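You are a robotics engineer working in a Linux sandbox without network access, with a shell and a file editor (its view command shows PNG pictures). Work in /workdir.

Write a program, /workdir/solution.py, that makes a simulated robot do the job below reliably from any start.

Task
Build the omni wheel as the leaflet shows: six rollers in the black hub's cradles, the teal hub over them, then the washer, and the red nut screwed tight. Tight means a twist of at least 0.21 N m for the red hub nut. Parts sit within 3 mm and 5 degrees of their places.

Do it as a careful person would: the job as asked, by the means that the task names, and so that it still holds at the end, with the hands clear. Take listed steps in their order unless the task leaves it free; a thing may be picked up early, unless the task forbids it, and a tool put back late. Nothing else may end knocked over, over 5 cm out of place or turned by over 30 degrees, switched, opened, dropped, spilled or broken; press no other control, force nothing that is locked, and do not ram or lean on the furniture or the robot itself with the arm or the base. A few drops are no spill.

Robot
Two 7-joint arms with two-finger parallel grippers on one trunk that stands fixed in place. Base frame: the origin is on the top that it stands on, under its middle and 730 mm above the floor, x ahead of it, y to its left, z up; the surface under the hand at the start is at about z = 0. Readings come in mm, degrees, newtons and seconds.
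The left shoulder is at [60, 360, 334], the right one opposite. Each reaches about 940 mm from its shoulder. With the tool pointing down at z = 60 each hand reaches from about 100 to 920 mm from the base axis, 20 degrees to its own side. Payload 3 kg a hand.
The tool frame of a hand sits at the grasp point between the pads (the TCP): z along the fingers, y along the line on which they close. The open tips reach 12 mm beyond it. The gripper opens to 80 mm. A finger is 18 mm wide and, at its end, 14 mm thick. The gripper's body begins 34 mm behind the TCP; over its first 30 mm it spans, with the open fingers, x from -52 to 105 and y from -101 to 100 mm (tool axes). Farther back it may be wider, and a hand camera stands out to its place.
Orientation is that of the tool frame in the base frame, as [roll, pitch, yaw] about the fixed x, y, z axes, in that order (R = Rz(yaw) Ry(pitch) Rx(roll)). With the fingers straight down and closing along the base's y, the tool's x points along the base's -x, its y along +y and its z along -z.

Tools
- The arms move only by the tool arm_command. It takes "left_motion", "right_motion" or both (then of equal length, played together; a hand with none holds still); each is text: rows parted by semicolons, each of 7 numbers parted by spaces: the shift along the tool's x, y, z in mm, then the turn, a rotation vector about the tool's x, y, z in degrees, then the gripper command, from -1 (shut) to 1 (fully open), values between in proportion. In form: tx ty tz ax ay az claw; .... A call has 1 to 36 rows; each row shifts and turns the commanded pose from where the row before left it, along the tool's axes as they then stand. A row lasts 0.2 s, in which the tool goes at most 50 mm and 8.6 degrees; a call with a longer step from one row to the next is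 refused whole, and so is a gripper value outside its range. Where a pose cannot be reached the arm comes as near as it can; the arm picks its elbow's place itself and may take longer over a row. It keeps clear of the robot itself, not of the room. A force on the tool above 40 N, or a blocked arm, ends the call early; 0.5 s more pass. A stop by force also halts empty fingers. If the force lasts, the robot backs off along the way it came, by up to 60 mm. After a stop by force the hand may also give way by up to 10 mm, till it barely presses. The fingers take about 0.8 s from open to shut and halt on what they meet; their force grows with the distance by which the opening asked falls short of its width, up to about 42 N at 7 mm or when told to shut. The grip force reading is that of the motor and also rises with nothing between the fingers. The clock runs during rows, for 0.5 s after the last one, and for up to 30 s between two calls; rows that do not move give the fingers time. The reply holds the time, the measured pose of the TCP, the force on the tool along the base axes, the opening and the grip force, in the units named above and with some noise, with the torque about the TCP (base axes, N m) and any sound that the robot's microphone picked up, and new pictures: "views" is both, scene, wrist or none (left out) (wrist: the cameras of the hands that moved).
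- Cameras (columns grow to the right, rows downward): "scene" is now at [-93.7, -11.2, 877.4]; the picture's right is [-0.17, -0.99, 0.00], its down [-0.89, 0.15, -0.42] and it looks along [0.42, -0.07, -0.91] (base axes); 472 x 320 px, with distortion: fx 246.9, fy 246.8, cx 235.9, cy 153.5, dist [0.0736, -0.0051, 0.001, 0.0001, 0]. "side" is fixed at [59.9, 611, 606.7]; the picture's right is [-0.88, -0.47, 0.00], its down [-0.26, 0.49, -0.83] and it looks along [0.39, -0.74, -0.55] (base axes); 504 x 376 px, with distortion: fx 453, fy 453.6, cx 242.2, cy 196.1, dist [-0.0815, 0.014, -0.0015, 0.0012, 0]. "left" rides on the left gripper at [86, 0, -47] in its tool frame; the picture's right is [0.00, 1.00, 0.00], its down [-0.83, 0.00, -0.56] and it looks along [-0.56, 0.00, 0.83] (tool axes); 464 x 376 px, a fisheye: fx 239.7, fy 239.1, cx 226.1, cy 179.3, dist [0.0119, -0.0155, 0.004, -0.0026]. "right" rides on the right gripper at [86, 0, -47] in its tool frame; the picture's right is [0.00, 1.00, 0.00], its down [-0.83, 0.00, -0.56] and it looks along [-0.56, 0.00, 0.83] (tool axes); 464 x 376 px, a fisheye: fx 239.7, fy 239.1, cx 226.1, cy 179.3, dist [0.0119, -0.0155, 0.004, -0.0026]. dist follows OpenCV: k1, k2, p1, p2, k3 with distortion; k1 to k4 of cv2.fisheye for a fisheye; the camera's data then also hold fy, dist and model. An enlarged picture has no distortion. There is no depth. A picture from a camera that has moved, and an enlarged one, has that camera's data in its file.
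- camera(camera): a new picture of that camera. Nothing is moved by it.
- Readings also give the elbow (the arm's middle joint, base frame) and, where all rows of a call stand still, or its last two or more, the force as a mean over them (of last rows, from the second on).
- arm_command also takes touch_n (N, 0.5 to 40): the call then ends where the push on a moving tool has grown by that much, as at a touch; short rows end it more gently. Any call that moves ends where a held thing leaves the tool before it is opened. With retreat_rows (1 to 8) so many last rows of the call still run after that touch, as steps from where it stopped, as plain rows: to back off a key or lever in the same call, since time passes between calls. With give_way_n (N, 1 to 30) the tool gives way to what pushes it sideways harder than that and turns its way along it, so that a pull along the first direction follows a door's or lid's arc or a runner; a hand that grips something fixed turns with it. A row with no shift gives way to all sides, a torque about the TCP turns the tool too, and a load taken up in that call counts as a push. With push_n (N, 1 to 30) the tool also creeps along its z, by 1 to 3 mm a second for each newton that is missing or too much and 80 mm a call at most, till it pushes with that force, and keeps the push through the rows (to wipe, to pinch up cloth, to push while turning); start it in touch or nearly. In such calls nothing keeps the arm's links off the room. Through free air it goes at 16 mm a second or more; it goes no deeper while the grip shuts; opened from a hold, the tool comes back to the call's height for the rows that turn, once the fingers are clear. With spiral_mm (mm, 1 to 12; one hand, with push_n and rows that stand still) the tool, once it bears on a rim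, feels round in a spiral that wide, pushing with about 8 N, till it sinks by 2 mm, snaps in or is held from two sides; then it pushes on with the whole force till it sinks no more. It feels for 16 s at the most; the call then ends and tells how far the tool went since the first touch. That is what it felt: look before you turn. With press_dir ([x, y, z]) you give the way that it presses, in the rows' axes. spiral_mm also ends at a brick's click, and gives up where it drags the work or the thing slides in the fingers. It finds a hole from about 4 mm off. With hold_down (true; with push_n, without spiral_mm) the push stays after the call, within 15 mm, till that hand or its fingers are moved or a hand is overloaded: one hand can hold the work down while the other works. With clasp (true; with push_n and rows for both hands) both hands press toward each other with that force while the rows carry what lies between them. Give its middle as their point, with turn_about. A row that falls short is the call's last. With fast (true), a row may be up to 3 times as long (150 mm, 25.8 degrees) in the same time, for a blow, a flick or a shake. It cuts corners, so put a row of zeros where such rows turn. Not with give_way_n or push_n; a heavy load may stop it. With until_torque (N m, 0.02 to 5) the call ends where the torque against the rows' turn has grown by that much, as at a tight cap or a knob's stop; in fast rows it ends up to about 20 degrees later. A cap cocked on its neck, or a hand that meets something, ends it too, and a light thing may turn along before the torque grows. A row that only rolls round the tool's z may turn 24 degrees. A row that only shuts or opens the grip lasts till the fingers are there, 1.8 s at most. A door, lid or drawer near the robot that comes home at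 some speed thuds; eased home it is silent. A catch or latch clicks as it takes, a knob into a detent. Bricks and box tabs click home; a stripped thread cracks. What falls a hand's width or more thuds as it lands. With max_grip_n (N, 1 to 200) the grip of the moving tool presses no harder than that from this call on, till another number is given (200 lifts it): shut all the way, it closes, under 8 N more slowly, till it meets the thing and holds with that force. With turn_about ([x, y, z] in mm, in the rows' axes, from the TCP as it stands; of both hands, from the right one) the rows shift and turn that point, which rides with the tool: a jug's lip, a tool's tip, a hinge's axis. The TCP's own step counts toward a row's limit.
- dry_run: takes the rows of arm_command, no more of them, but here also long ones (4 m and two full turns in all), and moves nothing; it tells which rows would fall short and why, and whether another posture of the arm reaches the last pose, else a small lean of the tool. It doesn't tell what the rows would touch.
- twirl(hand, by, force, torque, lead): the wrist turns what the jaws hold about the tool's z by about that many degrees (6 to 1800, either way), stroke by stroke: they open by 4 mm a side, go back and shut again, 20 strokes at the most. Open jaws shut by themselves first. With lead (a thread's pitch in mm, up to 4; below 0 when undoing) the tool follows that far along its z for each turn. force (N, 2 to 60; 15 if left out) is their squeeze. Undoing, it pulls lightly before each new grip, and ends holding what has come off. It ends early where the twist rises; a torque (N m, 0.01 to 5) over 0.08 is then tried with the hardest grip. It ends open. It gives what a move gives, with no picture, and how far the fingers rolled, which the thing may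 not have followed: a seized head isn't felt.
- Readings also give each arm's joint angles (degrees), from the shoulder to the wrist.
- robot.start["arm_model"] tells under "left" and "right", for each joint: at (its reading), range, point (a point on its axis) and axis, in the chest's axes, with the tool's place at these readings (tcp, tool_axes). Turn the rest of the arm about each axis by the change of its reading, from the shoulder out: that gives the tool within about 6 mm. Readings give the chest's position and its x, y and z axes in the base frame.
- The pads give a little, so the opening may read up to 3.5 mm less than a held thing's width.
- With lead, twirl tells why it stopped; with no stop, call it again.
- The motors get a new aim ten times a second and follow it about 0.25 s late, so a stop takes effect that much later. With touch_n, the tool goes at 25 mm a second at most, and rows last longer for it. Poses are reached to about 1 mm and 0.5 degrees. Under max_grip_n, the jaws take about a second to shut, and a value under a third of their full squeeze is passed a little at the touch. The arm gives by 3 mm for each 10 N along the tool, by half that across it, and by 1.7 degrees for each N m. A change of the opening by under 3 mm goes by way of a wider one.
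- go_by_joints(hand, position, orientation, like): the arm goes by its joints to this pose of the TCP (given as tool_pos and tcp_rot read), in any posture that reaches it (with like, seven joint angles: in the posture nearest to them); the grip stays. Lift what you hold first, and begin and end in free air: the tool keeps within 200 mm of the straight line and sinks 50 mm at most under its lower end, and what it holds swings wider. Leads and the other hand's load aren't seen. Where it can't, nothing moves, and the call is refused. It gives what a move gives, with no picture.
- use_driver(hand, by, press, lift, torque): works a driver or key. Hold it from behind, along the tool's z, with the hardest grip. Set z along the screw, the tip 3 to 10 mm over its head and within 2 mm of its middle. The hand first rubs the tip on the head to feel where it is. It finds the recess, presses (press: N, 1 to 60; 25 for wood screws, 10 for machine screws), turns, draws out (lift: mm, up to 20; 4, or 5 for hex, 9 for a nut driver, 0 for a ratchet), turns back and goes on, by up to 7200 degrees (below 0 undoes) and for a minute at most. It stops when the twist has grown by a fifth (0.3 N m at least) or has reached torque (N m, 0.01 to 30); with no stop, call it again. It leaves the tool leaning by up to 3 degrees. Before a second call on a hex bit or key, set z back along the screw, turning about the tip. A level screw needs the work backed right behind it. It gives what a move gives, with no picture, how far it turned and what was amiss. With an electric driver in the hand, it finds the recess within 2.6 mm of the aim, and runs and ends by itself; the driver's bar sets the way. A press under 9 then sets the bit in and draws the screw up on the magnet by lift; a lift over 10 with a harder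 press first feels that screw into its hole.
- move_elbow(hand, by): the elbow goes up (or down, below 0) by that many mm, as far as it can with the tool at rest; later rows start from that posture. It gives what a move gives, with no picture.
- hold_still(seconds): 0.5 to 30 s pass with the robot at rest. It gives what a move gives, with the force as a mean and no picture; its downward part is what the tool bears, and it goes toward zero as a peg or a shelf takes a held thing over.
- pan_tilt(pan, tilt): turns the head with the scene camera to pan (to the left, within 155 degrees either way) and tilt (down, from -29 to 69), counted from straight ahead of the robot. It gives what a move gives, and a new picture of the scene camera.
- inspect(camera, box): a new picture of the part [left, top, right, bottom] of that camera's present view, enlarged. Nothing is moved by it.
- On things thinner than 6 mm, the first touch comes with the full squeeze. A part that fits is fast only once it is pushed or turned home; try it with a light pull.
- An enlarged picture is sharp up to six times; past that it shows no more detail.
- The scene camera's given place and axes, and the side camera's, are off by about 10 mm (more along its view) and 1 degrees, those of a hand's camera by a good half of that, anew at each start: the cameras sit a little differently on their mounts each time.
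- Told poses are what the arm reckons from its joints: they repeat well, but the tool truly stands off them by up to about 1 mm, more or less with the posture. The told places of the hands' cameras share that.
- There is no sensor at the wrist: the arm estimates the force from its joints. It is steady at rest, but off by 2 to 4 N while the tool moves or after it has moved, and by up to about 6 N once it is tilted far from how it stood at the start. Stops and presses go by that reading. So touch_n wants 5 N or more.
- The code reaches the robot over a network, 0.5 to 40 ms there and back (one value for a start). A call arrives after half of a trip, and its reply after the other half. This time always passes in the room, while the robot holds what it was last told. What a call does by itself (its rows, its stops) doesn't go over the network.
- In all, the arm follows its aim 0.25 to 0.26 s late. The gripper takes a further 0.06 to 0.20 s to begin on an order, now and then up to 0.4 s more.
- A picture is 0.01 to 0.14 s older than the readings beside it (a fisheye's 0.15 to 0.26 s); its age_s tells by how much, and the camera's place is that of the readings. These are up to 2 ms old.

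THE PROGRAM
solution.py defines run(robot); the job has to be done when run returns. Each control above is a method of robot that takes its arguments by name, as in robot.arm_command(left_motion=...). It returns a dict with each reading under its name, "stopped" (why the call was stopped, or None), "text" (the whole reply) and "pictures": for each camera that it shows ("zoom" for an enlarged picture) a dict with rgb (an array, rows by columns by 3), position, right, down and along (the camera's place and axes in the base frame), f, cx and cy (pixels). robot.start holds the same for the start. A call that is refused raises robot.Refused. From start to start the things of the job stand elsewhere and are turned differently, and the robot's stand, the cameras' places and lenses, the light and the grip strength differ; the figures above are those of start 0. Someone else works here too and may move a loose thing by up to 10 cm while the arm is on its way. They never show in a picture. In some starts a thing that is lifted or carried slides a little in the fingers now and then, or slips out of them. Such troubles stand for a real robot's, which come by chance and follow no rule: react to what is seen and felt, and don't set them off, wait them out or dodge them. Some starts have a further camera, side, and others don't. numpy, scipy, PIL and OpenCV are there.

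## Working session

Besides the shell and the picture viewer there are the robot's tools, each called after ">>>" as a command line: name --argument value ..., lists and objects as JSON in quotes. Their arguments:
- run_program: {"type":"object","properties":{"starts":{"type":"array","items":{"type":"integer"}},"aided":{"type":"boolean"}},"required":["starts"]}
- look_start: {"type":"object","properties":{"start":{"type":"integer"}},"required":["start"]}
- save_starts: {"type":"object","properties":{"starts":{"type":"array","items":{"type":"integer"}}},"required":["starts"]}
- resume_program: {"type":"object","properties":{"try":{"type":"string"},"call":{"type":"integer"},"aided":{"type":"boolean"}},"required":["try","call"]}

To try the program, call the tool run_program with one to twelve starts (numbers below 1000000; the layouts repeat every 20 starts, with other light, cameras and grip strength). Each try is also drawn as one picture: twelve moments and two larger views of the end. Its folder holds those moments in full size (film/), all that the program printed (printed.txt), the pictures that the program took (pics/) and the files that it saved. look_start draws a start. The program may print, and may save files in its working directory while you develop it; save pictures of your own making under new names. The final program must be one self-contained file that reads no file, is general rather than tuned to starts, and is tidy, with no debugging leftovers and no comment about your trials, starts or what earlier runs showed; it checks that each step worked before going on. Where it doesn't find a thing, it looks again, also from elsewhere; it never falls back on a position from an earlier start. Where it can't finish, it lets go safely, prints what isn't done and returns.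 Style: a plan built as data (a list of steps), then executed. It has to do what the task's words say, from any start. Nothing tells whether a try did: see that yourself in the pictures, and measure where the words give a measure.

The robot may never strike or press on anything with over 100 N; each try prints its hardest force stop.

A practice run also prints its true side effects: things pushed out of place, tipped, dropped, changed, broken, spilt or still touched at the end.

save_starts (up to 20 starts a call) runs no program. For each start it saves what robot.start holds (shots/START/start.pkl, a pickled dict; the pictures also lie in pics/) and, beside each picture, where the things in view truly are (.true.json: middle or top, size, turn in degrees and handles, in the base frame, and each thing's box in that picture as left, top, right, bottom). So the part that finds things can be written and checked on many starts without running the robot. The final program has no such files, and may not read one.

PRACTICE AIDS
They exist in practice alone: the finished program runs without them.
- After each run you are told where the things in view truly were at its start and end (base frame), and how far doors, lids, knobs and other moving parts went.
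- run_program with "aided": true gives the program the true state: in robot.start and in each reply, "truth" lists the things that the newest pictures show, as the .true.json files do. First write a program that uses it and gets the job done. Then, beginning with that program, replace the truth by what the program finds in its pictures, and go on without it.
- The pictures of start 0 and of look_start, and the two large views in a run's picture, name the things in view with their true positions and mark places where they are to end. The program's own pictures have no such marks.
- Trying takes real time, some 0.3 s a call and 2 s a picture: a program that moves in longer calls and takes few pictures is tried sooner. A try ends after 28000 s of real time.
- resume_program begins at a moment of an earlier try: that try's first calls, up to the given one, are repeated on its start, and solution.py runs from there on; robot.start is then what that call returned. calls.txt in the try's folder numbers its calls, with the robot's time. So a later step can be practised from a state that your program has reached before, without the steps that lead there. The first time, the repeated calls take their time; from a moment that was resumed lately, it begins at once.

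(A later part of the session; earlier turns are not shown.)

```bash
cd /workdir; cat src/c_fit.py src/d_world.py
```

```text
# ---------------------------------------------------------------- fitting shapes to pictures

def lathe(profile, count=36):
    """Points of a round body about z; profile lists (radius, z)."""
    return np.vstack([circle(radius, z, count) for radius, z in profile])


def block(xs, ys, zs):
    return np.array(list(itertools.product(xs, ys, zs)), float)


def sixfold(points):
    return [apply(turn('z', 60 * k), points) for k in range(6)]


def shares(rgb):
    """Red, green and blue as shares of the strongest of them."""
    c = rgb.astype(np.float32) + 2
    return np.moveaxis(c / c.max(-1, keepdims=True), -1, 0)


def below(value, limit, soft=0.12):
    return np.clip(0.5 + (limit - value) / (2 * soft), 0, 1)


def orange(rgb):
    r, g, b = shares(rgb)
    return np.minimum.reduce([below(g, 0.66), below(-g, -0.24, 0.06), below(b, 0.4), below(-rgb[..., 0].astype(float), -25, 10)])


def red(rgb):
    r, g, b = shares(rgb)
    return np.minimum.reduce([below(g - b, 0.16, 0.06), below(g, 0.55), below(-rgb[..., 0].astype(float), -22, 10)])


def teal(rgb):
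    r, g, b = shares(rgb)
    return np.minimum.reduce([below(r, 0.45, 0.08), below(-g, -0.85), below(-rgb[..., 1].astype(float), -25, 10)])


def hull(view, points):
    """Indices and pixels of the corners of a convex body's outline, anticlockwise."""
    pixels = view.project(points)
    corners = cv2.convexHull(pixels.astype(np.float32), returnPoints=False)[:, 0]
    return corners, pixels[corners]


def outward(corners):
    along = unit(np.roll(corners, -1, 0) - corners)
    return np.c_[along[:, 1], -along[:, 0]]


def covered(pixels, corners, margin):
    return np.einsum('nka,ka->nk', pixels[:, None] - corners, outward(corners)).max(1) < margin


def outline(view, pieces, T, screens, spacing=1.0):
    """Points on the visible outline of convex pieces at pose T, with their normals in the picture."""
    scale = view.focal[0] / norm(T[:3, 3] - view.eye)
    hulls = [hull(view, apply(T, piece)) for piece in pieces]
    hidden = [hull(view, screen)[1] for screen in screens]
    points, normals = [], []
    for piece, (index, corners) in zip(pieces, hulls):
        ends = np.cumsum(norm(np.roll(corners, -1, 0) - corners))
        marks = np.arange(0.25, ends[-1], spacing * scale)
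        edge = np.searchsorted(ends, marks)
        back = ((ends[edge] - marks) / np.diff(ends, prepend=0)[edge])[:, None]
        found = piece[index[edge]] * back + piece[np.roll(index, -1)[edge]] * (1 - back)
        pixels = view.project(apply(T, found))
        keep = view.shows(pixels, 6)
        for other in [c for _, c in hulls if c is not corners] + hidden:
            keep &= ~covered(pixels, other, 0.7 * scale)
        points.append(found[keep])
        normals.append(outward(corners)[edge[keep]])
    return np.vstack(points), np.vstack(normals)


def edges_near(view, colour, pixels, normals, reach):
    """For each pixel, how far along its normal the colour ends, and whether it clearly does."""
    steps = np.linspace(-1, 1, 61) * (reach + 4)
    rgb = view.sample(view.rgb, pixels[:, None] + normals[:, None] * steps[:, None])
    span = max(2, round(3.5 / (steps[1] - steps[0])))
    total = np.cumsum(colour(rgb), 1)
    drop = (2 * total[:, span:-span] - total[:, :-2 * span] - total[:, 2 * span:]) / span
    best = (drop * (1 - 0.5 * (steps[span:-span] / steps[-1]) ** 2)).argmax(1)
    rows = np.arange(len(pixels))
    window = rgb[rows[:, None], best[:, None] + np.arange(2 * span + 1)]
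    inside, outside = window[:, :2].mean(1), window[:, -2:].mean(1)
    mix = np.einsum('nka,na->nk', window - outside[:, None], inside - outside) / (norm(inside - outside)[:, None] ** 2 + 1)
    return steps[best] + (np.clip(mix, 0, 1).sum(1) - 0.5) * (steps[1] - steps[0]), drop[rows, best] > 0.3


def soft(misses):
    """Misses tamed so that the large ones count little."""
    return np.sign(misses) * np.sqrt(np.log1p(misses ** 2))


def fit_outline(view, pieces, colour, T, belief, reaches, screens=lambda T: []):
    """Pose near T at which the outline lies on the colour's edges, and the share of it that does.

    belief(T) gives further misses, in standard deviations; reaches are the search widths in mm."""
    share = 0.0
    for reach in reaches:
        scale = view.focal[0] / norm(T[:3, 3] - view.eye)
        points, normals = outline(view, pieces, T, screens(T))
        if len(points) < 12:
            return T, 0.0
        pixels = view.project(apply(T, points))
        offsets, clear = edges_near(view, colour, pixels, normals, reach * scale)
        if clear.sum() < 12:
            return T, 0.0
        seen = pixels + normals * offsets[:, None]

        def misses(x):
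            across = ((view.project(apply(T @ nudge(x), points)) - seen) * normals).sum(1)
            return (across[clear] + x[6]) / max(0.3 * reach * scale, 0.6)

        def softened(x):
            return np.r_[soft(misses(x)), belief(T @ nudge(x)), x[:6] / 50, x[6] / 0.3]

        x = least_squares(softened, np.zeros(7), max_nfev=8).x
        share = (np.abs(misses(x)) < 2).sum() / len(points)
        T = T @ nudge(x)
    return T, share


def silhouette(view, bodies, swell=0):
    """Mask of the convex bodies in the picture, grown by swell pixels."""
    mask = np.zeros(view.rgb.shape[:2], np.uint8)
    for body in bodies:
        corners = np.clip(hull(view, body)[1], -4000, 4000)
        cv2.fillConvexPoly(mask, np.round(corners * 8).astype(np.int32), 1, shift=3)
    return cv2.dilate(mask, np.ones((2 * swell + 1,) * 2, np.uint8)) > 0


def slide_onto(view, pieces, T, score):
    """How well the shape matches a score picture at best, and its pose moved level to that spot."""
    shrink = min(1.0, 1.5 * norm(T[:3, 3] - view.eye) / view.focal[0])
    shape, score = (cv2.resize(image.astype(np.float32), None, fx=shrink, fy=shrink, interpolation=cv2.INTER_AREA)
                    for image in (silhouette(view, [apply(T, piece) for piece in pieces]), score))
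    rim = cv2.dilate(shape, np.ones((7, 7), np.uint8)) - shape
    if shape.sum() < 10 or rim.sum() < 10:
        return 0.0, T
    x, y, w, h = cv2.boundingRect((rim + shape > 0).astype(np.uint8))
    stencil = (shape / shape.sum() - 0.6 * rim / rim.sum())[y:y + h, x:x + w]
    match = cv2.matchTemplate(np.pad(score, ((h // 2,), (w // 2,))), stencil, cv2.TM_CCORR)
    _, best, _, (u, v) = cv2.minMaxLoc(match)
    pixel = view.project(T[:3, 3]) + np.array([u - w // 2 - x, v - h // 2 - y]) / shrink
    return best, pose(view.at_height(pixel, T[2, 3]), T[:3, :3])


def slopes(view, blur):
    """How fast the three colours change along the picture's columns and rows, per blur pixels."""
    image = np.log(cv2.GaussianBlur(view.rgb.astype(np.float32), (0, 0), blur) + 12)
    return [np.stack(np.gradient(image[..., c], axis=(1, 0)), -1) * blur for c in range(3)]


def edge_strength(field, pixels, normals):
    """From 0 to 1: how clearly an edge crosses each normal at its pixel."""
    flat = pixels.astype(np.float32).reshape(-1, len(normals), 2)
    found = np.stack([cv2.remap(plane, flat, None, cv2.INTER_LINEAR) for plane in field], -2)
    across = norm((found * normals[:, None]).sum(-1))
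    along = norm((found * normals[:, None, ::-1] * [1, -1]).sum(-1))
    excess = np.maximum(across - 1.5 * along, 0)
    return excess / (excess + 0.02)


def unscreened(view, points, screens):
    pixels = view.project(points)
    keep = view.shows(pixels, 4)
    for screen in screens:
        keep &= ~covered(pixels, hull(view, screen)[1], 0.4 * view.focal[0] / norm(points[0] - view.eye))
    return keep


def fit_edges(view, edges, T, screens):
    """The small level shift and turn of T at which straight edges match best, and how well they do."""
    marks = np.vstack([a + np.linspace(0.2, 0.8, 5)[:, None] * (b - a) for a, b in edges])
    pixels = view.project(apply(T, marks))
    tangents = unit(view.project(apply(T, marks + np.repeat(edges[:, 1] - edges[:, 0], 5, 0) / 20)) - pixels)
    keep = unscreened(view, apply(T, marks), screens)
    marks, normals = marks[keep], tangents[keep, ::-1] * [1, -1]
    if len(marks) < 50:
        return np.eye(4), 0.0
    best, match = np.zeros(3), 0.0
    for step in (0.4, 0.12):
        field = slopes(view, max(0.7, 0.8 * step * view.focal[0] / norm(T[:3, 3] - view.eye)))
        trials = best + step * block(*[range(-4, 5)] * 3)
        placed = np.array([apply(T @ nudge([x, y, 0, 0, 0, yaw]), marks) for x, y, yaw in trials])
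        scores = edge_strength(field, view.project(placed), normals).mean(1)
        best, match = trials[scores.argmax()], scores.max()
    return nudge([*best[:2], 0, 0, 0, best[2]]), match


def rim_points(view, rims, T, screens):
    """Visible points of round edges at pose T, and their normals in the picture.

    Each rim is (radius, z, the range of its outward direction's share towards the camera in which it shows)."""
    toward = unit(apply(inv(T), view.eye) * [1, 1, 0])
    rings = [circle(1, count=int(6 * radius)) for radius, _, _ in rims]
    points = np.vstack([ring[(ring @ toward >= low) & (ring @ toward <= high)] * radius + UP * z
                        for ring, (radius, z, (low, high)) in zip(rings, rims)])
    pixels = view.project(apply(T, points))
    tangents = unit(view.project(apply(T @ turn('z', 0.5), points)) - pixels)
    keep = unscreened(view, apply(T, points), screens)
    return points[keep], tangents[keep, ::-1] * [1, -1]


def fit_rims(view, rims, starts, belief, screens, reach):
    """Pose within reach mm of one of the starts at which round edges of any colour match best, and how well."""
    scale = view.focal[0] / norm(starts[0][:3, 3] - view.eye)
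    coarse, fine = (slopes(view, max(0.7, blur * scale)) for blur in (0.25, 0.1))
    steps = np.arange(-reach, reach + 0.1, 0.35) * scale
    shifts = block(steps, steps, [0])[:, :2]
    guesses = []
    for T in starts:
        points, normals = rim_points(view, rims, T, screens)
        if len(points) > 30:
            scores = edge_strength(coarse, view.project(apply(T, points)) + shifts[:, None], normals).mean(1)
            ray = view.rays(view.project(T[:3, 3]) + shifts[scores.argmax()])
            T = pose(view.eye + ray * norm(T[:3, 3] - view.eye), T[:3, :3])
            guesses.append((scores.max() - (soft(belief(T)) ** 2).sum() / 200, T))
    best = (starts[0], 0.0, -np.inf)
    for _, T in sorted(guesses, key=lambda guess: -guess[0])[:3]:
        for field, size in ((coarse, 1.0), (fine, 0.3)):
            points, normals = rim_points(view, rims, T, screens)
            axes = np.column_stack([*view.pose[:3, :2].T, 3 * unit(T[:3, 3] - view.eye)])

            def placed(x):
                return pose(axes @ x[:3]) @ T @ nudge([0, 0, 0, *(5 * x[3:]), 0])

            def match(P):
                return edge_strength(field, view.project(apply(P, points)), normals).mean()

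            found = minimize(lambda x: (belief(placed(x)) ** 2).sum() / 200 - match(placed(x)), np.zeros(5), method='Nelder-Mead',
                             options={'initial_simplex': size * 0.3 * np.eye(6, 5, -1), 'xatol': 0.02, 'fatol': 1e-3})
            T = placed(found.x)
        best = max(best, (T, match(T), -found.fun), key=lambda fit: fit[2])
    return best[:2]


# ---------------------------------------------------------------- solids and clearance

def box(xs, ys, zs, rounding=0.0):
    """A solid: its pose, its half sizes and the radius of its upright edges."""
    low, high = np.transpose([xs, ys, zs]).astype(float)
    return pose((low + high) / 2), (high - low) / 2, rounding


def post(x, y, radius, bottom, top):
    return box((x - radius, x + radius), (y - radius, y + radius), (bottom, top), radius)


def rod(a, b, radius):
    a, b = np.array(a, float), np.array(b, float)
    axes = Rotation.align_vectors([unit(b - a)], [UP])[0].as_matrix()
    return pose((a + b) / 2, axes), np.array([radius, radius, norm(b - a) / 2]), radius


def moved(T, solids):
    return [(T @ P, half, rounding) for P, half, rounding in solids]


def corners_of(solid):
    P, half, _ = solid
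    return apply(P, block(*np.c_[-half, half]))


def standing(solids):
    """The solids that rise above the board."""
    return [solid for solid in solids if corners_of(solid)[:, 2].max() > BOARD_TOP + 1]


class Obstacles:
    def __init__(self, solids):
        self.back = np.array([inv(P) for P, _, _ in solids])
        self.half = np.array([half for _, half, _ in solids])
        self.rounding = np.array([rounding for _, _, rounding in solids])

    def distances(self, points, which=slice(None)):
        back, rounding = self.back[which], self.rounding[which, None]
        over = np.abs(points @ back[:, :3, :3].transpose(0, 2, 1) + back[:, None, :3, 3]) - self.half[which, None]
        beside = beyond_corner(over[..., 0] + rounding, over[..., 1] + rounding) - rounding
        return beyond_corner(beside, over[..., 2])

    def clearance(self, balls, T=np.eye(4)):
        """The least gap to a cloud of balls (x, y, z, radius) at pose T, up to 20 mm."""
        points = apply(T, balls[:, :3])
        middle = points.mean(0)
        near = self.distances(middle[None])[:, 0] < (norm(points - middle) + balls[:, 3]).max() + 20
        return (self.distances(points, near) - balls[:, 3]).min(initial=20.0)


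def beyond_corner(a, b):
    return np.hypot(np.maximum(a, 0), np.maximum(b, 0)) + np.minimum(np.maximum(a, b), 0)


def balls(points, radius):
    return np.c_[points, np.full(len(points), radius)]


def shell(xs, ys, zs, step):
    """Points over the faces of a box."""
    axes = [np.linspace(a, b, math.ceil(abs(b - a) / step) + 1) for a, b in (xs, ys, zs)]
    points = block(*axes)
    return points[((points == points.min(0)) | (points == points.max(0))).any(1)]


FINGER = np.vstack([balls(shell((-9, 9), (0, np.interp(z, (-22, -6), (26, 14.5))), (z, z), 4.9), 0.0 if z > -8 else 1.0)
                    for z in (12, 8, 4, 0, -6, -11, -16, -22, -28)])
PALM = np.vstack([balls(shell((-20, 20), (-101, 101), (-34, -34), 10), 4), balls(shell((-26, 26), (-101, 101), (-55, -115), 30), 6),
                  balls(shell((-52, -31), (-28, 28), (-44, -82), 14), 5), balls(shell((72, 106), (-12, 12), (-49, -83), 17), 5),
                  balls(lathe([(50, -105), (60, -135), (50, -165)], 10), 15)])


@functools.lru_cache(maxsize=64)
def gripper(opening):
    """The gripper as two clouds of balls in the tool frame."""
    finger = FINGER + [0, opening / 2, 0, 0]
    return [np.vstack([finger, finger * [1, -1, 1, 1]]), PALM]


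def limbs(bones):
    """Balls along the arm from the elbow to the flange."""
    return np.vstack([balls(np.linspace(bones[1], bones[2], 8), 70), balls(np.linspace(bones[2], bones[3], 3), 62)])


def arm_solids(hand):
    bones = hand.arm.bones(hand.posture)
    return ([rod(a - 60 * unit(b - a), b + 60 * unit(b - a), 70) for a, b in zip(bones, bones[1:])]
            + moved(hand.tool, [box((-60, 115), (-110, 110), (-210, 20))]))


POLE = [post(0, 0, 52, 0, 80), box((-120, 74), (-28, 28), (75, 108)),
        rod((0, 0, 0), (-20, 0, 250), 30), rod((-20, 0, 250), (-140, 0, 900), 35)]
ARM_BASES = [solid for y in (-360, 360) for solid in moved(pose([60, y, 0]), [
    box((-160, 28), (-98, 98), (0, 20)), box((-150, 0), (-78, 78), (0, 140)), post(0, 0, 77, 0, 60),
    post(0, 0, 68, 60, 200), post(0, 0, 80, 200, 300), rod((0, -125, 334), (0, 125, 334), 70)])]

# The kit board and the black hub, about the foot of the hub's axis.
BOARD = box((-108, 92), (-290, 290), (0, BOARD_TOP))
BOARD_PEGS = [post(0, -145, 14.5, 8, 13), post(0, -145, 7.5, 8, 21), post(-38, -245, 4, 8, 16),
              post(40, -245, 10, 8, 17), post(40, -245, 4, 8, 22),
              *(box((x - 3, x + 3), (y - 6.2, y + 6.2), (8, 24)) for x in (-52, -16, 25, 61) for y in (118, 171.4, 225))]
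CRADLES = [solid for k in range(6) for solid in moved(turn('z', 60 * k), [
    box((36, 46), (-6.5, 6.5), (8, 22)), box((44, 51), (-10.5, 10.5), (8, 22))])]
JAW_EDGES = np.array([apply(turn('z', 60 * k), np.c_[edge, [21.6, 21.6]] * [side, 1, 1]) for k in range(6) for side in (1, -1)
                      for edge in ([(15.7, 35.2), (15.7, 39.6)], [(15.7, 39.6), (22.5, 39.6)], [(15.7, 35.2), (20, 35.2)],
                                   [(15.7, 44.45), (15.7, 48.5)], [(15.7, 44.45), (24, 44.45)], [(15.7, 48.5), (24, 44.85)])])
SPINDLE = [post(0, 0, 15, 8, 13.5), post(0, 0, 12, 8, 21), post(0, 0, 8, 8, 35.5), post(0, 0, 4, 8, 53)]
SPOKES = [solid for k in range(3) for solid in moved(turn('z', 60 * k), [box((-50, 50), (-4.5, 4.5), (8, 14))])]
WORKSPACE = [box((-900, 900), (-1200, 1200), (-50, 0)), box((400, 900), (-1200, 1200), (0, 1200)),
             box((-110, 900), (640, 1200), (0, 1200))]
WASHER_POST = pose([40, -245, 18.5])

# The leaflet, about the middle of its front foot; LEAFLET_FACE has x to the right and y up the page.
LEAFLET_FACE = turn('y', 26.8) @ pose(axes=np.array([[0, 0, -1], [-1, 0, 0], [0, 1, 0]]))
LEAFLET = moved(LEAFLET_FACE, [box((-211, 211), (2, 300), (-90, 0))])
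LEAFLET_FIGURES = [(-150, 97, 11, 9), (-114, 129, 11, 9), (126, 68.5, 52, 52), (-25, 73, 67, 41), (-151, 47, 45, 29)]


# ---------------------------------------------------------------- the parts

Grip = namedtuple('Grip', 'cost hold width skew')
Part = namedtuple('Part', 'kind pose')


def grips(width, level, bite, least, pitches, offsets, yaws=(0,), cost=0.0, skews=(0,)):
    """Ways to hold a part across its y axis at the height level, the tips reaching bite beyond it.

    With a skew, the closing fingers first swing the part round by that angle."""
    return [Grip(cost + abs(pitch) / 10 + abs(offset) / 3 + abs(skew) / 15,
                 pose([offset, 0, TIP - max(least, bite - 9 * abs(math.sin(math.radians(pitch))))])
                 @ turn('y', 180 + pitch) @ turn('z', yaw) @ pose([0, 0, -level]), width, skew)
            for pitch in pitches for offset in offsets for yaw in yaws for skew in skews]


def tilted(tilts, headings):
    return [turn('z', heading) @ turn('y', tilt) for tilt in tilts for heading in headings]


class Kind:
    """What is known of a part. In its own frame it lies flat, with its middle at the origin."""

    def __init__(self, name, colour, pieces, solids, axis, turns, attitudes, grips, seats, pins=()):
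        self.name, self.colour, self.pieces, self.solids, self.axis = name, colour, pieces, solids, axis
        self.turns, self.attitudes, self.grips, self.seats, self.pins = np.array(turns), attitudes, grips, seats, pins
        self.points = np.vstack(pieces)
        self.radius = norm(self.points).max()
        self.balls = balls(np.vstack([self.points[::3], *pins]), 1.0)

    def bodies(self, T):
        return [apply(T, piece) for piece in self.pieces]


ROLLER = Kind(
    'roller', orange,
    [apply(turn('y', 90), lathe([(9.98 - 2.2 * (z / 15) ** 2, z) for z in np.linspace(-15, 15, 11)]))],
    [rod((-15, 0, 0), (15, 0, 0), 9), rod((-8, 0, 0), (8, 0, 0), 10), rod((-19.5, 0, 0), (19.5, 0, 0), 2)], 0,
    [turn('z', flip) @ turn('x', spin) for flip in (0, 180) for spin in range(-180, 180, 4)],
    tilted([0], range(0, 180, 15)) + tilted([35], range(0, 360, 30)),
    grips(20, 0, 4, 3, range(-40, 41, 10), (0, -3, 3, -6, 6, -9, 9))
    + grips(20, 0, 1.3, 1.3, (0, -15, 15), (0, -6, 6), cost=7)
    + grips(39, 0, 4, 4, [0], (0, -5, 5), [90], cost=5) + grips(39, 0, 1.2, 1.2, [0], (0, -5, 5), [90], cost=9)
    + grips(20, 0, 4, 2, (0, -20, 20), [0], cost=9, skews=(-30, -15, 15, 30)),
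    [turn('z', 30 + 60 * k) @ pose([42, 0, 19]) @ turn('z', 90) for k in range(6)],
    [block((15 * end, 19.5 * end), (-2, 2), (-2, 2)) for end in (1, -1)])
TEAL_HUB = Kind(
    'teal hub', teal,
    [lathe([(15.65, -7.5), (15.65, 7.5)]), *sixfold(block((12, 38), (-3.3, 3.3), (-7.5, -0.8))),
     *sixfold(np.vstack([block([x], (-w, w), (-7.5, -1)) for x, w in ((36.9, 3.4), (49.6, 10.15), (50.65, 0.1))]))],
    [post(0, 0, 16, -7.5, 7.5), *(s for k in range(6) for s in moved(turn('z', 60 * k), [
        box((0, 40), (-3, 3), (-7.5, -1)), box((39, 51), (-10, 10), (-7.5, -1))]))], 2,
    [turn('z', 60 * k) for k in range(6)], tilted([0], range(0, 60, 6)),
    grips(32, 4.5, 4, 0, range(-30, 31, 10), (0, -4, 4), (0, 15, 30, 45)), [pose([0, 0, 29.7])])
WASHER = Kind(
    'washer', None, [lathe([(14, -1.5), (14, 1.5)])], [post(0, 0, 14, -1.5, 1.5)], 2,
    [turn('z', spin) for spin in range(0, 360, 15)], [np.eye(4)],
    grips(28, 0, 3.5, 2.5, range(-20, 21, 10), [0]) + grips(28, 0, 1, 1, [0], (0, -4, 4), cost=2), [pose([0, 0, 38.7])])
WASHER_RIMS = [(13.56, 1.5, (-1, 1)), (14, 1.12, (0, 1)), (14, -1.12, (0.2, 1)), (5.19, 1.5, (-1, 1)), (4.35, 0.75, (-1, 0))]
NUT = Kind(
    'nut', red, [lathe([(13.05, -3.95), (13.75, -3.25), (13.75, 5.85), (13.05, 6.55)]), lathe([(8.6, -6.55), (8.6, -3.95)])],
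    [post(0, 0, 14, -6.5, 6.5)], 2,
    [turn('z', spin) for spin in range(0, 360, 15)], [np.eye(4)] + tilted((20, 40), range(0, 360, 45)),
    grips(28, 1.5, 4.5, 2, range(-50, 51, 10), (0, -4, 4)), [pose([0, 0, 54.2])])
NUT_HOME = 46.5
KINDS = [ROLLER, TEAL_HUB, WASHER, NUT]
```

```bash
cd /workdir; cat src/e_see.py src/f_plan.py
```

```text
# ---------------------------------------------------------------- finding things

def blue(rgb):
    r, g, b = shares(rgb)
    return below(r - b, -0.03, 0.1)


def find_bulky(view, hub):
    """Solids for large dark things, such as a tote, that stand behind the board."""
    level, places = view.from_above(view.rgb.max(-1), apply(hub, [200, 0, 45]), 620, 5.0)
    near = apply(inv(hub), places)
    behind = (near[..., 0] > 105) & (near[..., 0] < 390) & (level > 0)
    mask = (behind & (level < 0.55 * np.median(level[behind]))).astype(np.uint8)
    mask = cv2.morphologyEx(mask, cv2.MORPH_OPEN, np.ones((4, 4), np.uint8))
    count, labels, stats, _ = cv2.connectedComponentsWithStats(mask)
    solids = []
    for label in 1 + np.flatnonzero(stats[1:, 4] * 25 > 12000):
        low, high = np.percentile(near[labels == label], (0.5, 99.5), axis=0)
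        solids.append(box((low[0] - 5, high[0] + 5), (low[1] - 10, high[1] + 10), (0, 95)))
    return moved(hub, solids)


def find_leaflet(view, hub):
    """Pose of the leaflet behind the board, found by the outlines of its coloured figures, or None."""
    r, g, b = shares(view.rgb)
    vivid = np.clip(np.abs(r - g - np.median(r - g)) / 0.25, 0, 1)

    def marks(grow):
        return apply(LEAFLET_FACE, np.vstack([circle(1, count=16) * [a + grow, b + grow, 0] + [x, y, 0]
                                              for x, y, a, b in LEAFLET_FIGURES]))

    def placed(x):
        return hub @ pose([x[0], x[1], 0]) @ turn('z', x[2])

    def contrast(image, points):
        values = view.sample(image, view.project(points))
        return values[..., :80].mean(-1) - values[..., 80:].mean(-1)

    coarse, fine = np.vstack([marks(-7), marks(9)]), np.vstack([marks(-3), marks(3)])
    blurred = cv2.GaussianBlur(vivid, (0, 0), 2 * view.focal[0] / view.eye[2])
    shifts = block(range(100, 281, 5), range(-140, 141, 5), [0])
    best = (-1, None)
    for yaw in range(-20, 21, 2):
        scores = contrast(blurred, apply(hub, apply(turn('z', yaw), coarse) + shifts[:, None]))
        best = max(best, (scores.max(), [*shifts[scores.argmax(), :2], yaw]))
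    x = np.array(best[1])
    found = minimize(lambda v: -contrast(vivid, apply(placed(v), fine)), x, method='Nelder-Mead',
                     options={'initial_simplex': x + np.vstack([np.zeros(3), np.diag([3, 3, 1])]), 'xatol': 0.1})
    return placed(found.x) if -found.fun > 0.25 else None


def board_yaw(view, hub):
    """The board's yaw, from its edges, or None."""
    def level(T):
        return np.r_[T[2, 3] / 0.5, T[:2, 2] / 0.003]

    T, share = fit_outline(view, [corners_of(BOARD)], blue, hub, level, (14, 10, 6, 4, 3))
    return bearing(T[:3, 0]) if share > 0.5 else None


def levelled(kind, T):
    """The same part, with its own z as nearly upward as its symmetry allows."""
    if kind.axis == 2:
        return T
    side = np.cross(UP, T[:3, 0])
    if norm(side) < 0.1:
        return T
    return pose(T[:3, 3], np.column_stack([T[:3, 0], unit(side), np.cross(T[:3, 0], unit(side))]))


def slant(kind, T):
    """How far a part is from lying flat, in degrees."""
    return abs(angle(T[:3, kind.axis], UP) - (90 if kind is ROLLER else 0))


def sits_in(kind, T, seat):
    """Whether a part is in a seat, heeding its symmetry; the nut may be anywhere down its thread."""
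    off, askew = T[:3, 3] - seat[:3, 3], angle(T[:3, kind.axis], seat[:3, kind.axis])
    if kind is NUT:
        return norm(off[:2]) < 4 and -11 < off[2] < 5 and askew < 20
    if kind is ROLLER:
        askew = min(askew, 180 - askew)
    if kind is TEAL_HUB:
        askew = max(askew, abs(wrap(bearing(T[:3, 0]) - bearing(seat[:3, 0]), 60)))
    return norm(off) < 2.4 and askew < (12 if kind is WASHER else 5)


def fit_part(view, kind, T, belief, screens, reaches=(4, 3, 2, 1, 0.6)):
    """The pose near T that best explains the picture, and how well it does, from 0 to about 1."""
    if kind is WASHER:
        ray = unit(T[:3, 3] - view.eye)
        starts = [pose(ray * further) @ T for further in (0, -3, 3)]
        T, match = fit_rims(view, WASHER_RIMS, starts, belief, screens, reaches[0])
        return T, match / 0.75
    return fit_outline(view, kind.pieces, kind.colour, T, belief, reaches,
                       lambda at: [*screens, *(apply(at, pin) for pin in kind.pins)])


def tinted(view, T):
    """Whether the teal hub shows where a washer at this pose would hide it."""
    return teal(view.sample(view.rgb, view.project(apply(T, circle(11, 1.5))))).mean() > 0.6


def near_to(expected, shift, swing):
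    """The belief that a part is about where it is expected."""
    return lambda T: np.r_[(T[:3, 3] - expected[:3, 3]) / shift, rotvec(inv(expected) @ T) / swing]


def ball_about(middle, radius):
    return middle + np.vstack([circle(radius, z, 12) for z in (-radius / 3, radius / 3)])


class Bench:
    """What has been seen on the table."""

    def __init__(self, hub):
        self.hub = hub
        self.leaflet = None
        self.bulky = []
        self.parts = []

    def seats(self, kind):
        return [self.hub @ seat for seat in kind.seats]

    def seated(self, part):
        return any(sits_in(part.kind, part.pose, seat) for seat in self.seats(part.kind))

    def loose(self, kind):
        return [part for part in self.parts if part.kind is kind and not self.seated(part)]

    def free_seats(self, kind):
        return [seat for seat in self.seats(kind)
                if not any(part.kind is kind and sits_in(kind, part.pose, seat) for part in self.parts)]

    def filled(self, kind):
        return not self.free_seats(kind)

    def on_top(self, kind):
        """The topmost part on the black hub that belongs over this kind, in a list of one or none."""
        later = [part for part in self.parts if part.kind in KINDS[KINDS.index(kind) + 1:]
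                 and norm((part.pose - self.hub)[:2, 3]) < 50 and part.pose[2, 3] > 24]
        return sorted(later, key=lambda part: part.pose[2, 3])[-1:]

    def near(self, places, reach, other_than):
        """The loose parts of other kinds that come within reach of one of the places."""
        return [part for kind in KINDS if kind is not other_than for part in self.loose(kind)
                if any(norm((part.pose - T)[:2, 3]) < reach + kind.radius for T in places)]

    def forget(self, part):
        self.parts = [other for other in self.parts if other is not part]

    def furniture(self):
        return moved(self.hub, WORKSPACE) + self.bulky + (moved(self.leaflet, LEAFLET) if self.leaflet is not None else [])

    def solids(self, without=None):
        return (self.furniture() + moved(self.hub, [BOARD] + BOARD_PEGS + CRADLES + SPINDLE + SPOKES)
                + [solid for part in self.parts if part is not without for solid in moved(part.pose, part.kind.solids)])

    def ground(self, points):
        """Height of the table or the board under the points."""
        over = np.abs(apply(inv(self.hub @ BOARD[0]), points)[..., :2]) - BOARD[1][:2]
        return BOARD_TOP * np.clip(0.5 - over.max(-1) / 3, 0, 1)

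    def gap(self, kind, T):
        points = apply(T, np.vstack([kind.points, *kind.pins]))
        return (points[:, 2] - self.ground(points)).min()

    def resting(self, kind, T):
        return raised(T, -self.gap(kind, T))

    def lies(self, kind):
        """The belief that a part rests on the ground, likely level."""
        return lambda T: np.r_[3 * soft(self.gap(kind, T) / 1.5), (T[2, 0] if kind is ROLLER else T[:2, 2]) / 0.3]

    def search(self, view, kind, around, score, screens):
        """The pose of the part that best explains a score picture, or None."""
        spot = view.at_height(view.project(around), 15)
        matches = [slide_onto(view, kind.pieces, pose(spot) @ attitude, score) for attitude in kind.attitudes]
        fits = []
        for level in (True, False):
            for match, T in sorted((m for m in matches if (slant(kind, m[1]) < 1) == level), key=lambda m: -m[0])[:2]:
                if match > 0.45:
                    for _ in range(2):
                        T = pose(view.at_height(view.project(T[:3, 3]), self.resting(kind, T)[2, 3]), T[:3, :3])
                    fits.append(fit_part(view, kind, T, self.lies(kind), screens))
        for seat in self.free_seats(kind):
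            shape = silhouette(view, kind.bodies(seat))
            if shape.any() and score[shape].mean() > 0.5:
                T, share = fit_part(view, kind, seat, near_to(seat, 1.5, 8), screens)
                fits.append((T, share * 1.15))
        T, share = max(fits, key=lambda fit: fit[1] - slant(kind, fit[0]) / 250, default=(None, 0))
        return levelled(kind, T) if share > 0.5 else None

    def shadows(self, view, kind, swell):
        """Mask of the known parts of a kind and of the furniture that bears colours like theirs."""
        bodies = [body for part in self.parts if part.kind is kind for body in kind.bodies(part.pose)]
        page = apply(self.leaflet @ LEAFLET_FACE, shell((-205, 205), (12, 297), (0, 0), 20))
        return (silhouette(view, bodies, swell)
                | silhouette(view, [page] + [corners_of(solid) for solid in self.bulky]))

    def still_there(self, view, part, screens):
        others = [body for other in self.parts if other.pose[2, 3] > part.pose[2, 3] + 3
                  for body in other.kind.bodies(other.pose)]
        shape = silhouette(view, part.kind.bodies(part.pose)) & ~silhouette(view, others + screens)
        return shape.sum() < 10 or part.kind.colour(view.rgb[shape]).mean() > (0.35 if self.seated(part) else 0.55)

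    def update(self, hand):
        """Checks the known parts against a wide picture, and looks closer at what is new in it."""
        wide, fingers = hand.view(), hand.fingers()
        self.parts = [part for part in self.parts if part.kind is WASHER or self.still_there(wide, part, fingers)]
        for kind in (TEAL_HUB, NUT, ROLLER):
            mask = (kind.colour(wide.rgb) > 0.5) & ~self.shadows(wide, kind, 2)
            _, _, stats, middles = cv2.connectedComponentsWithStats(mask.astype(np.uint8))
            for pixels, middle in sorted(zip(stats[1:, 4], middles[1:]), key=lambda blob: -blob[0]):
                spot = wide.at_height(middle, 15)
                area = pixels * (norm(spot - wide.eye) / wide.focal[0]) ** 2
                x, y, _ = apply(inv(self.hub), spot)
                wanted = len(kind.seats) - sum(part.kind is kind for part in self.parts)
                if wanted > 0 and 0.2 < area / kind.radius ** 2 < 9 and -330 < x < 390 and abs(y) < 540:
                    view = hand.zoom(ball_about(spot, kind.radius + 35))
                    for _ in range(wanted):
                        T = self.search(view, kind, spot, kind.colour(view.rgb) * ~self.shadows(view, kind, 1), fingers)
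                        if T is None:
                            break
                        self.parts.append(Part(kind, T))

    def washer_guesses(self, hand):
        """Yields poses at which the washer may be: on its post, on the hub, then wherever the ground shows such a disc."""
        yield self.hub @ WASHER_POST
        yield from self.seats(WASHER)
        taken = Obstacles(standing(self.solids()))
        tiles = block(range(-150, 151, 150), range(-420, 331, 150), [0])
        for tile in tiles[np.argsort(norm(tiles - WASHER_POST[:3, 3] / 2), kind='stable')]:
            spots = apply(self.hub, tile + block(np.arange(-78, 79, 1.5), np.arange(-78, 79, 1.5), [0]))
            spots[:, 2] = self.ground(spots) + 1.5
            view, middle = hand.zoom(spots[::50, None].repeat(4, 1).reshape(-1, 3) + np.tile(circle(20, count=4), (len(spots[::50]), 1))), spots.mean(0)
            points, normals = rim_points(view, WASHER_RIMS, pose(middle), [])
            if len(points) < 30:
                continue
            field = slopes(view, max(0.7, 0.7 * view.focal[0] / norm(middle - view.eye)))
            scores = edge_strength(field, view.project(spots[:, None] + points[::3]), normals[::3]).mean(1)
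            scores *= taken.distances(spots).min(0) > 3
            print('   tile', tile, scores.max().round(2), spots[scores.argmax()])  # DEV
            if scores.max() > 0.3:
                yield pose(spots[scores.argmax()])

    def find_washer(self, hand):
        for guess in self.washer_guesses(hand):
            view = hand.zoom(ball_about(guess[:3, 3], 30))
            T, share = fit_part(view, WASHER, guess, near_to(guess, 2, 6), hand.fingers(), [3])
            compare('find', WASHER, T, share)  # DEV
            if share > 0.6 and not tinted(view, T):
                self.parts.append(Part(WASHER, T))
                return


# ---------------------------------------------------------------- planning

STAND_OFF = 40.0
HUB_ROOM = 78.0
Grasp = namedtuple('Grasp', 'cost tool grip opening')
Drop = namedtuple('Drop', 'cost tool place')


def leans(tools):
    return np.degrees(np.arccos(np.clip(-tools[:, 2, 2], -1, 1)))


def swings(T, tools):
    """The angles between a pose and many others."""
    return np.degrees(Rotation.from_matrix((inv(T) @ tools)[:, :3, :3]).magnitude())


def glide(A, B, middle, long_way):
    """Poses from A to B: round the point middle, or straight if that is None; turning either way round."""
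    spin = (B @ inv(A))[:3, :3]
    yaw = math.degrees(math.atan2(spin[1, 0] - spin[0, 1], spin[0, 0] + spin[1, 1]))
    lean = rotvec(inv(turn('z', yaw) @ A) @ B)
    yaw -= long_way * math.copysign(360, yaw)
    a, b = A[:3, 3], B[:3, 3]
    count = math.ceil(max(norm(b - a) / 20, (abs(yaw) + norm(lean)) / 7.5, 1))
    poses = []
    for s in np.arange(1, count + 1) / count:
        place = a + s * (b - a)
        if middle is not None:
            u, v = (a - middle)[:2], (b - middle)[:2]
            place[:2] = middle[:2] + unit((place - middle)[:2]) * (norm(u) + s * (norm(v) - norm(u)))
        poses.append(pose(place, (turn('z', yaw * s) @ A @ nudge([0, 0, 0, *(lean * s)]))[:3, :3]))
    return poses


class Planner:
    """Finds grasps, ways to set down, and routes for one hand, clear of everything but the given part."""

    def __init__(self, bench, hand, other, without=None):
        self.bench, self.hand = bench, hand
        beside = arm_solids(other) if other else []
        self.solids = bench.solids(without)
        self.things = Obstacles(self.solids + POLE + ARM_BASES + beside)
        self.large = Obstacles(bench.furniture() + POLE + beside)

    def clearance(self, tools, clouds, enough=-np.inf):
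        """The least gap to the clouds at any of the tool poses, or the first one found that is under enough."""
        least = 20.0
        for T, cloud in itertools.product(tools, clouds):
            least = min(least, self.things.clearance(cloud, T))
            if least < enough:
                break
        return least

    def arm_clear(self, q):
        return self.large.clearance(limbs(self.hand.arm.bones(q))) > 0

    def best_first(self, costs, tools, above, judge):
        """Yields (cost, index, extra) for the usable tools, cheapest first.

        above gives the pose that a tool comes from; judge gives its clearance and the extra."""
        order = np.argsort(costs, kind='stable')
        order = order[np.isfinite(costs[order]) & self.hand.arm.may_reach(tools[order])]
        found = []
        for first in range(0, len(order), 24):
            batch = order[first:first + 24]
            clear = [(i, gap, extra) for i in batch for gap, extra in [judge(i)] if gap > 0.3]
            if clear:
                postures, strain = self.hand.arm.solve([T for i, _, _ in clear for T in (tools[i], above(tools[i]))])
                found += [(costs[i] + worst + 0.7 * max(0, 3 - gap), i, extra)
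                          for (i, gap, extra), q, worst in zip(clear, postures[::2], strain.reshape(-1, 2).max(1))
                          if np.isfinite(worst) and self.arm_clear(q)]
            found.sort(key=lambda entry: entry[0])
            while found and found[0][0] <= costs[batch[-1]] + 1:
                yield found.pop(0)
        yield from found

    def grasps(self, part, choices, near=None):
        """Yields the ways to pick up a part by the given grips, best first; near favours a tool pose."""
        kind = part.kind
        tools = np.concatenate([swung(part.pose, grip.skew) @ kind.turns @ inv(grip.hold) for grip in choices])
        which = np.repeat(np.arange(len(choices)), len(kind.turns))
        lean = leans(tools)
        costs = np.where(lean < 58, np.array([grip.cost for grip in choices])[which] + lean / 12, np.inf)
        if near is not None:
            costs += swings(near, tools) / 20
        for T in self.hand.failed_grasps:
            costs += 4 * ((norm(tools[:, :3, 3] - T[:3, 3]) < 15) & (swings(T, tools) < 25))

        def judge(i):
            way = [backed(tools[i], by) for by in (0, 10, 22, STAND_OFF)]
            width = choices[which[i]].width + abs(choices[which[i]].skew) / 2
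            snug = self.clearance(way, gripper(width + 5), 0)
            roomy = self.clearance(way, gripper(width + 10), 0) if snug > 0.3 else snug
            return (roomy, width + 10) if roomy > min(snug - 0.5, 2) else (min(snug, 2), width + 5)

        for cost, i, opening in self.best_first(costs, tools, lambda T: backed(T, STAND_OFF), judge):
            yield Grasp(cost, tools[i], choices[which[i]], opening)

    def drops(self, kind, hold, width, places, near=None):
        """Yields the ways to set a held part down at one of the places, best first."""
        tools = np.concatenate([place @ kind.turns @ inv(hold) for place in places])
        lean = leans(tools)
        costs = np.where(lean < 52, lean / 15, np.inf)
        if near is not None:
            costs += swings(near, tools) / 150

        def judge(i):
            way = ([raised(tools[i], by) for by in (8 * (kind is WASHER), 15, 35)]
                   + [backed(tools[i], by) for by in (15, STAND_OFF)])
            return self.clearance(way, gripper(width + 5), 0), None

        for cost, i, _ in self.best_first(costs, tools, lambda T: raised(T, 35), judge):
            yield Drop(cost, tools[i], tools[i] @ hold)

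    def spare_places(self, kind, hands):
        """Roomy places on the board where a part can lie flat, if possible within the reach of both hands."""
        spots = np.array([self.bench.hub @ pose([x, y, BOARD_TOP]) for x in range(-80, 51, 13) for y in range(-220, 131, 14)])
        disc = balls(np.vstack([circle(r, 0, 24) for r in np.linspace(3, kind.radius + 8 * (kind is not TEAL_HUB), 5)]), 0)
        raised_things = Obstacles(standing(self.solids) + moved(self.bench.hub, [post(0, 0, HUB_ROOM, 0, 50)]))
        room = np.array([raised_things.clearance(disc, raised(T, 4)) for T in spots])
        shared = np.all([hand.arm.may_reach(np.array([downward(T[:3, 3] + UP * 80, 0) for T in spots])) for hand in hands], 0)
        best = [i for i in np.argsort(-room - 20 * shared, kind='stable') if room[i] > 3][:4]
        return [self.bench.resting(kind, spots[i] @ turn('z', yaw))
                for i in best for yaw in (range(0, 180, 30) if kind is ROLLER else [0])]

    def paths(self, goal):
        """Yields ways from where the hand is to goal: low ones first, then higher ones, and by way of the hub."""
        here, shoulder = self.hand.tool, self.hand.arm.points[1]
        for height in (None, 85, 120, 180, 250, 330):
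            tops = [raised(T, height - T[2, 3]) for T in (here, goal)] if height else []
            ways = [(tops, shoulder), (tops, None)]
            if height:
                over_hub = [pose(self.bench.hub[:3, 3] + UP * height, T[:3, :3]) for T in tops]
                ways.append(([tops[0], *over_hub, tops[1]], None))
            for between, middle in ways:
                stops = [here, *between, goal]
                for long_way in (False, True)[:1 + (apart(here, goal)[1] > 30)]:
                    yield [T for A, B in zip(stops, stops[1:])
                           for T in glide(A, B, middle, long_way and apart(A, B)[1] > 30)]

    def route(self, goal, load=None):
        """A clear path from where the hand is to goal, or None; load is a cloud of balls that it carries."""
        hand = self.hand
        clouds = gripper(hand.opening) + ([] if load is None else [load])
        at_ends = self.clearance([hand.tool, goal], clouds) - 0.5
        for gap in sorted({min(4.0, at_ends), min(0.0, at_ends)}, reverse=True):
            for path in self.paths(goal):
                if self.clearance(path, clouds, gap) >= gap:
                    postures = hand.arm.track(hand.posture, path)
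                    if postures and all(self.arm_clear(q) for q in postures[::3]) and hand.in_reach(path):
                        return path
        return None
```

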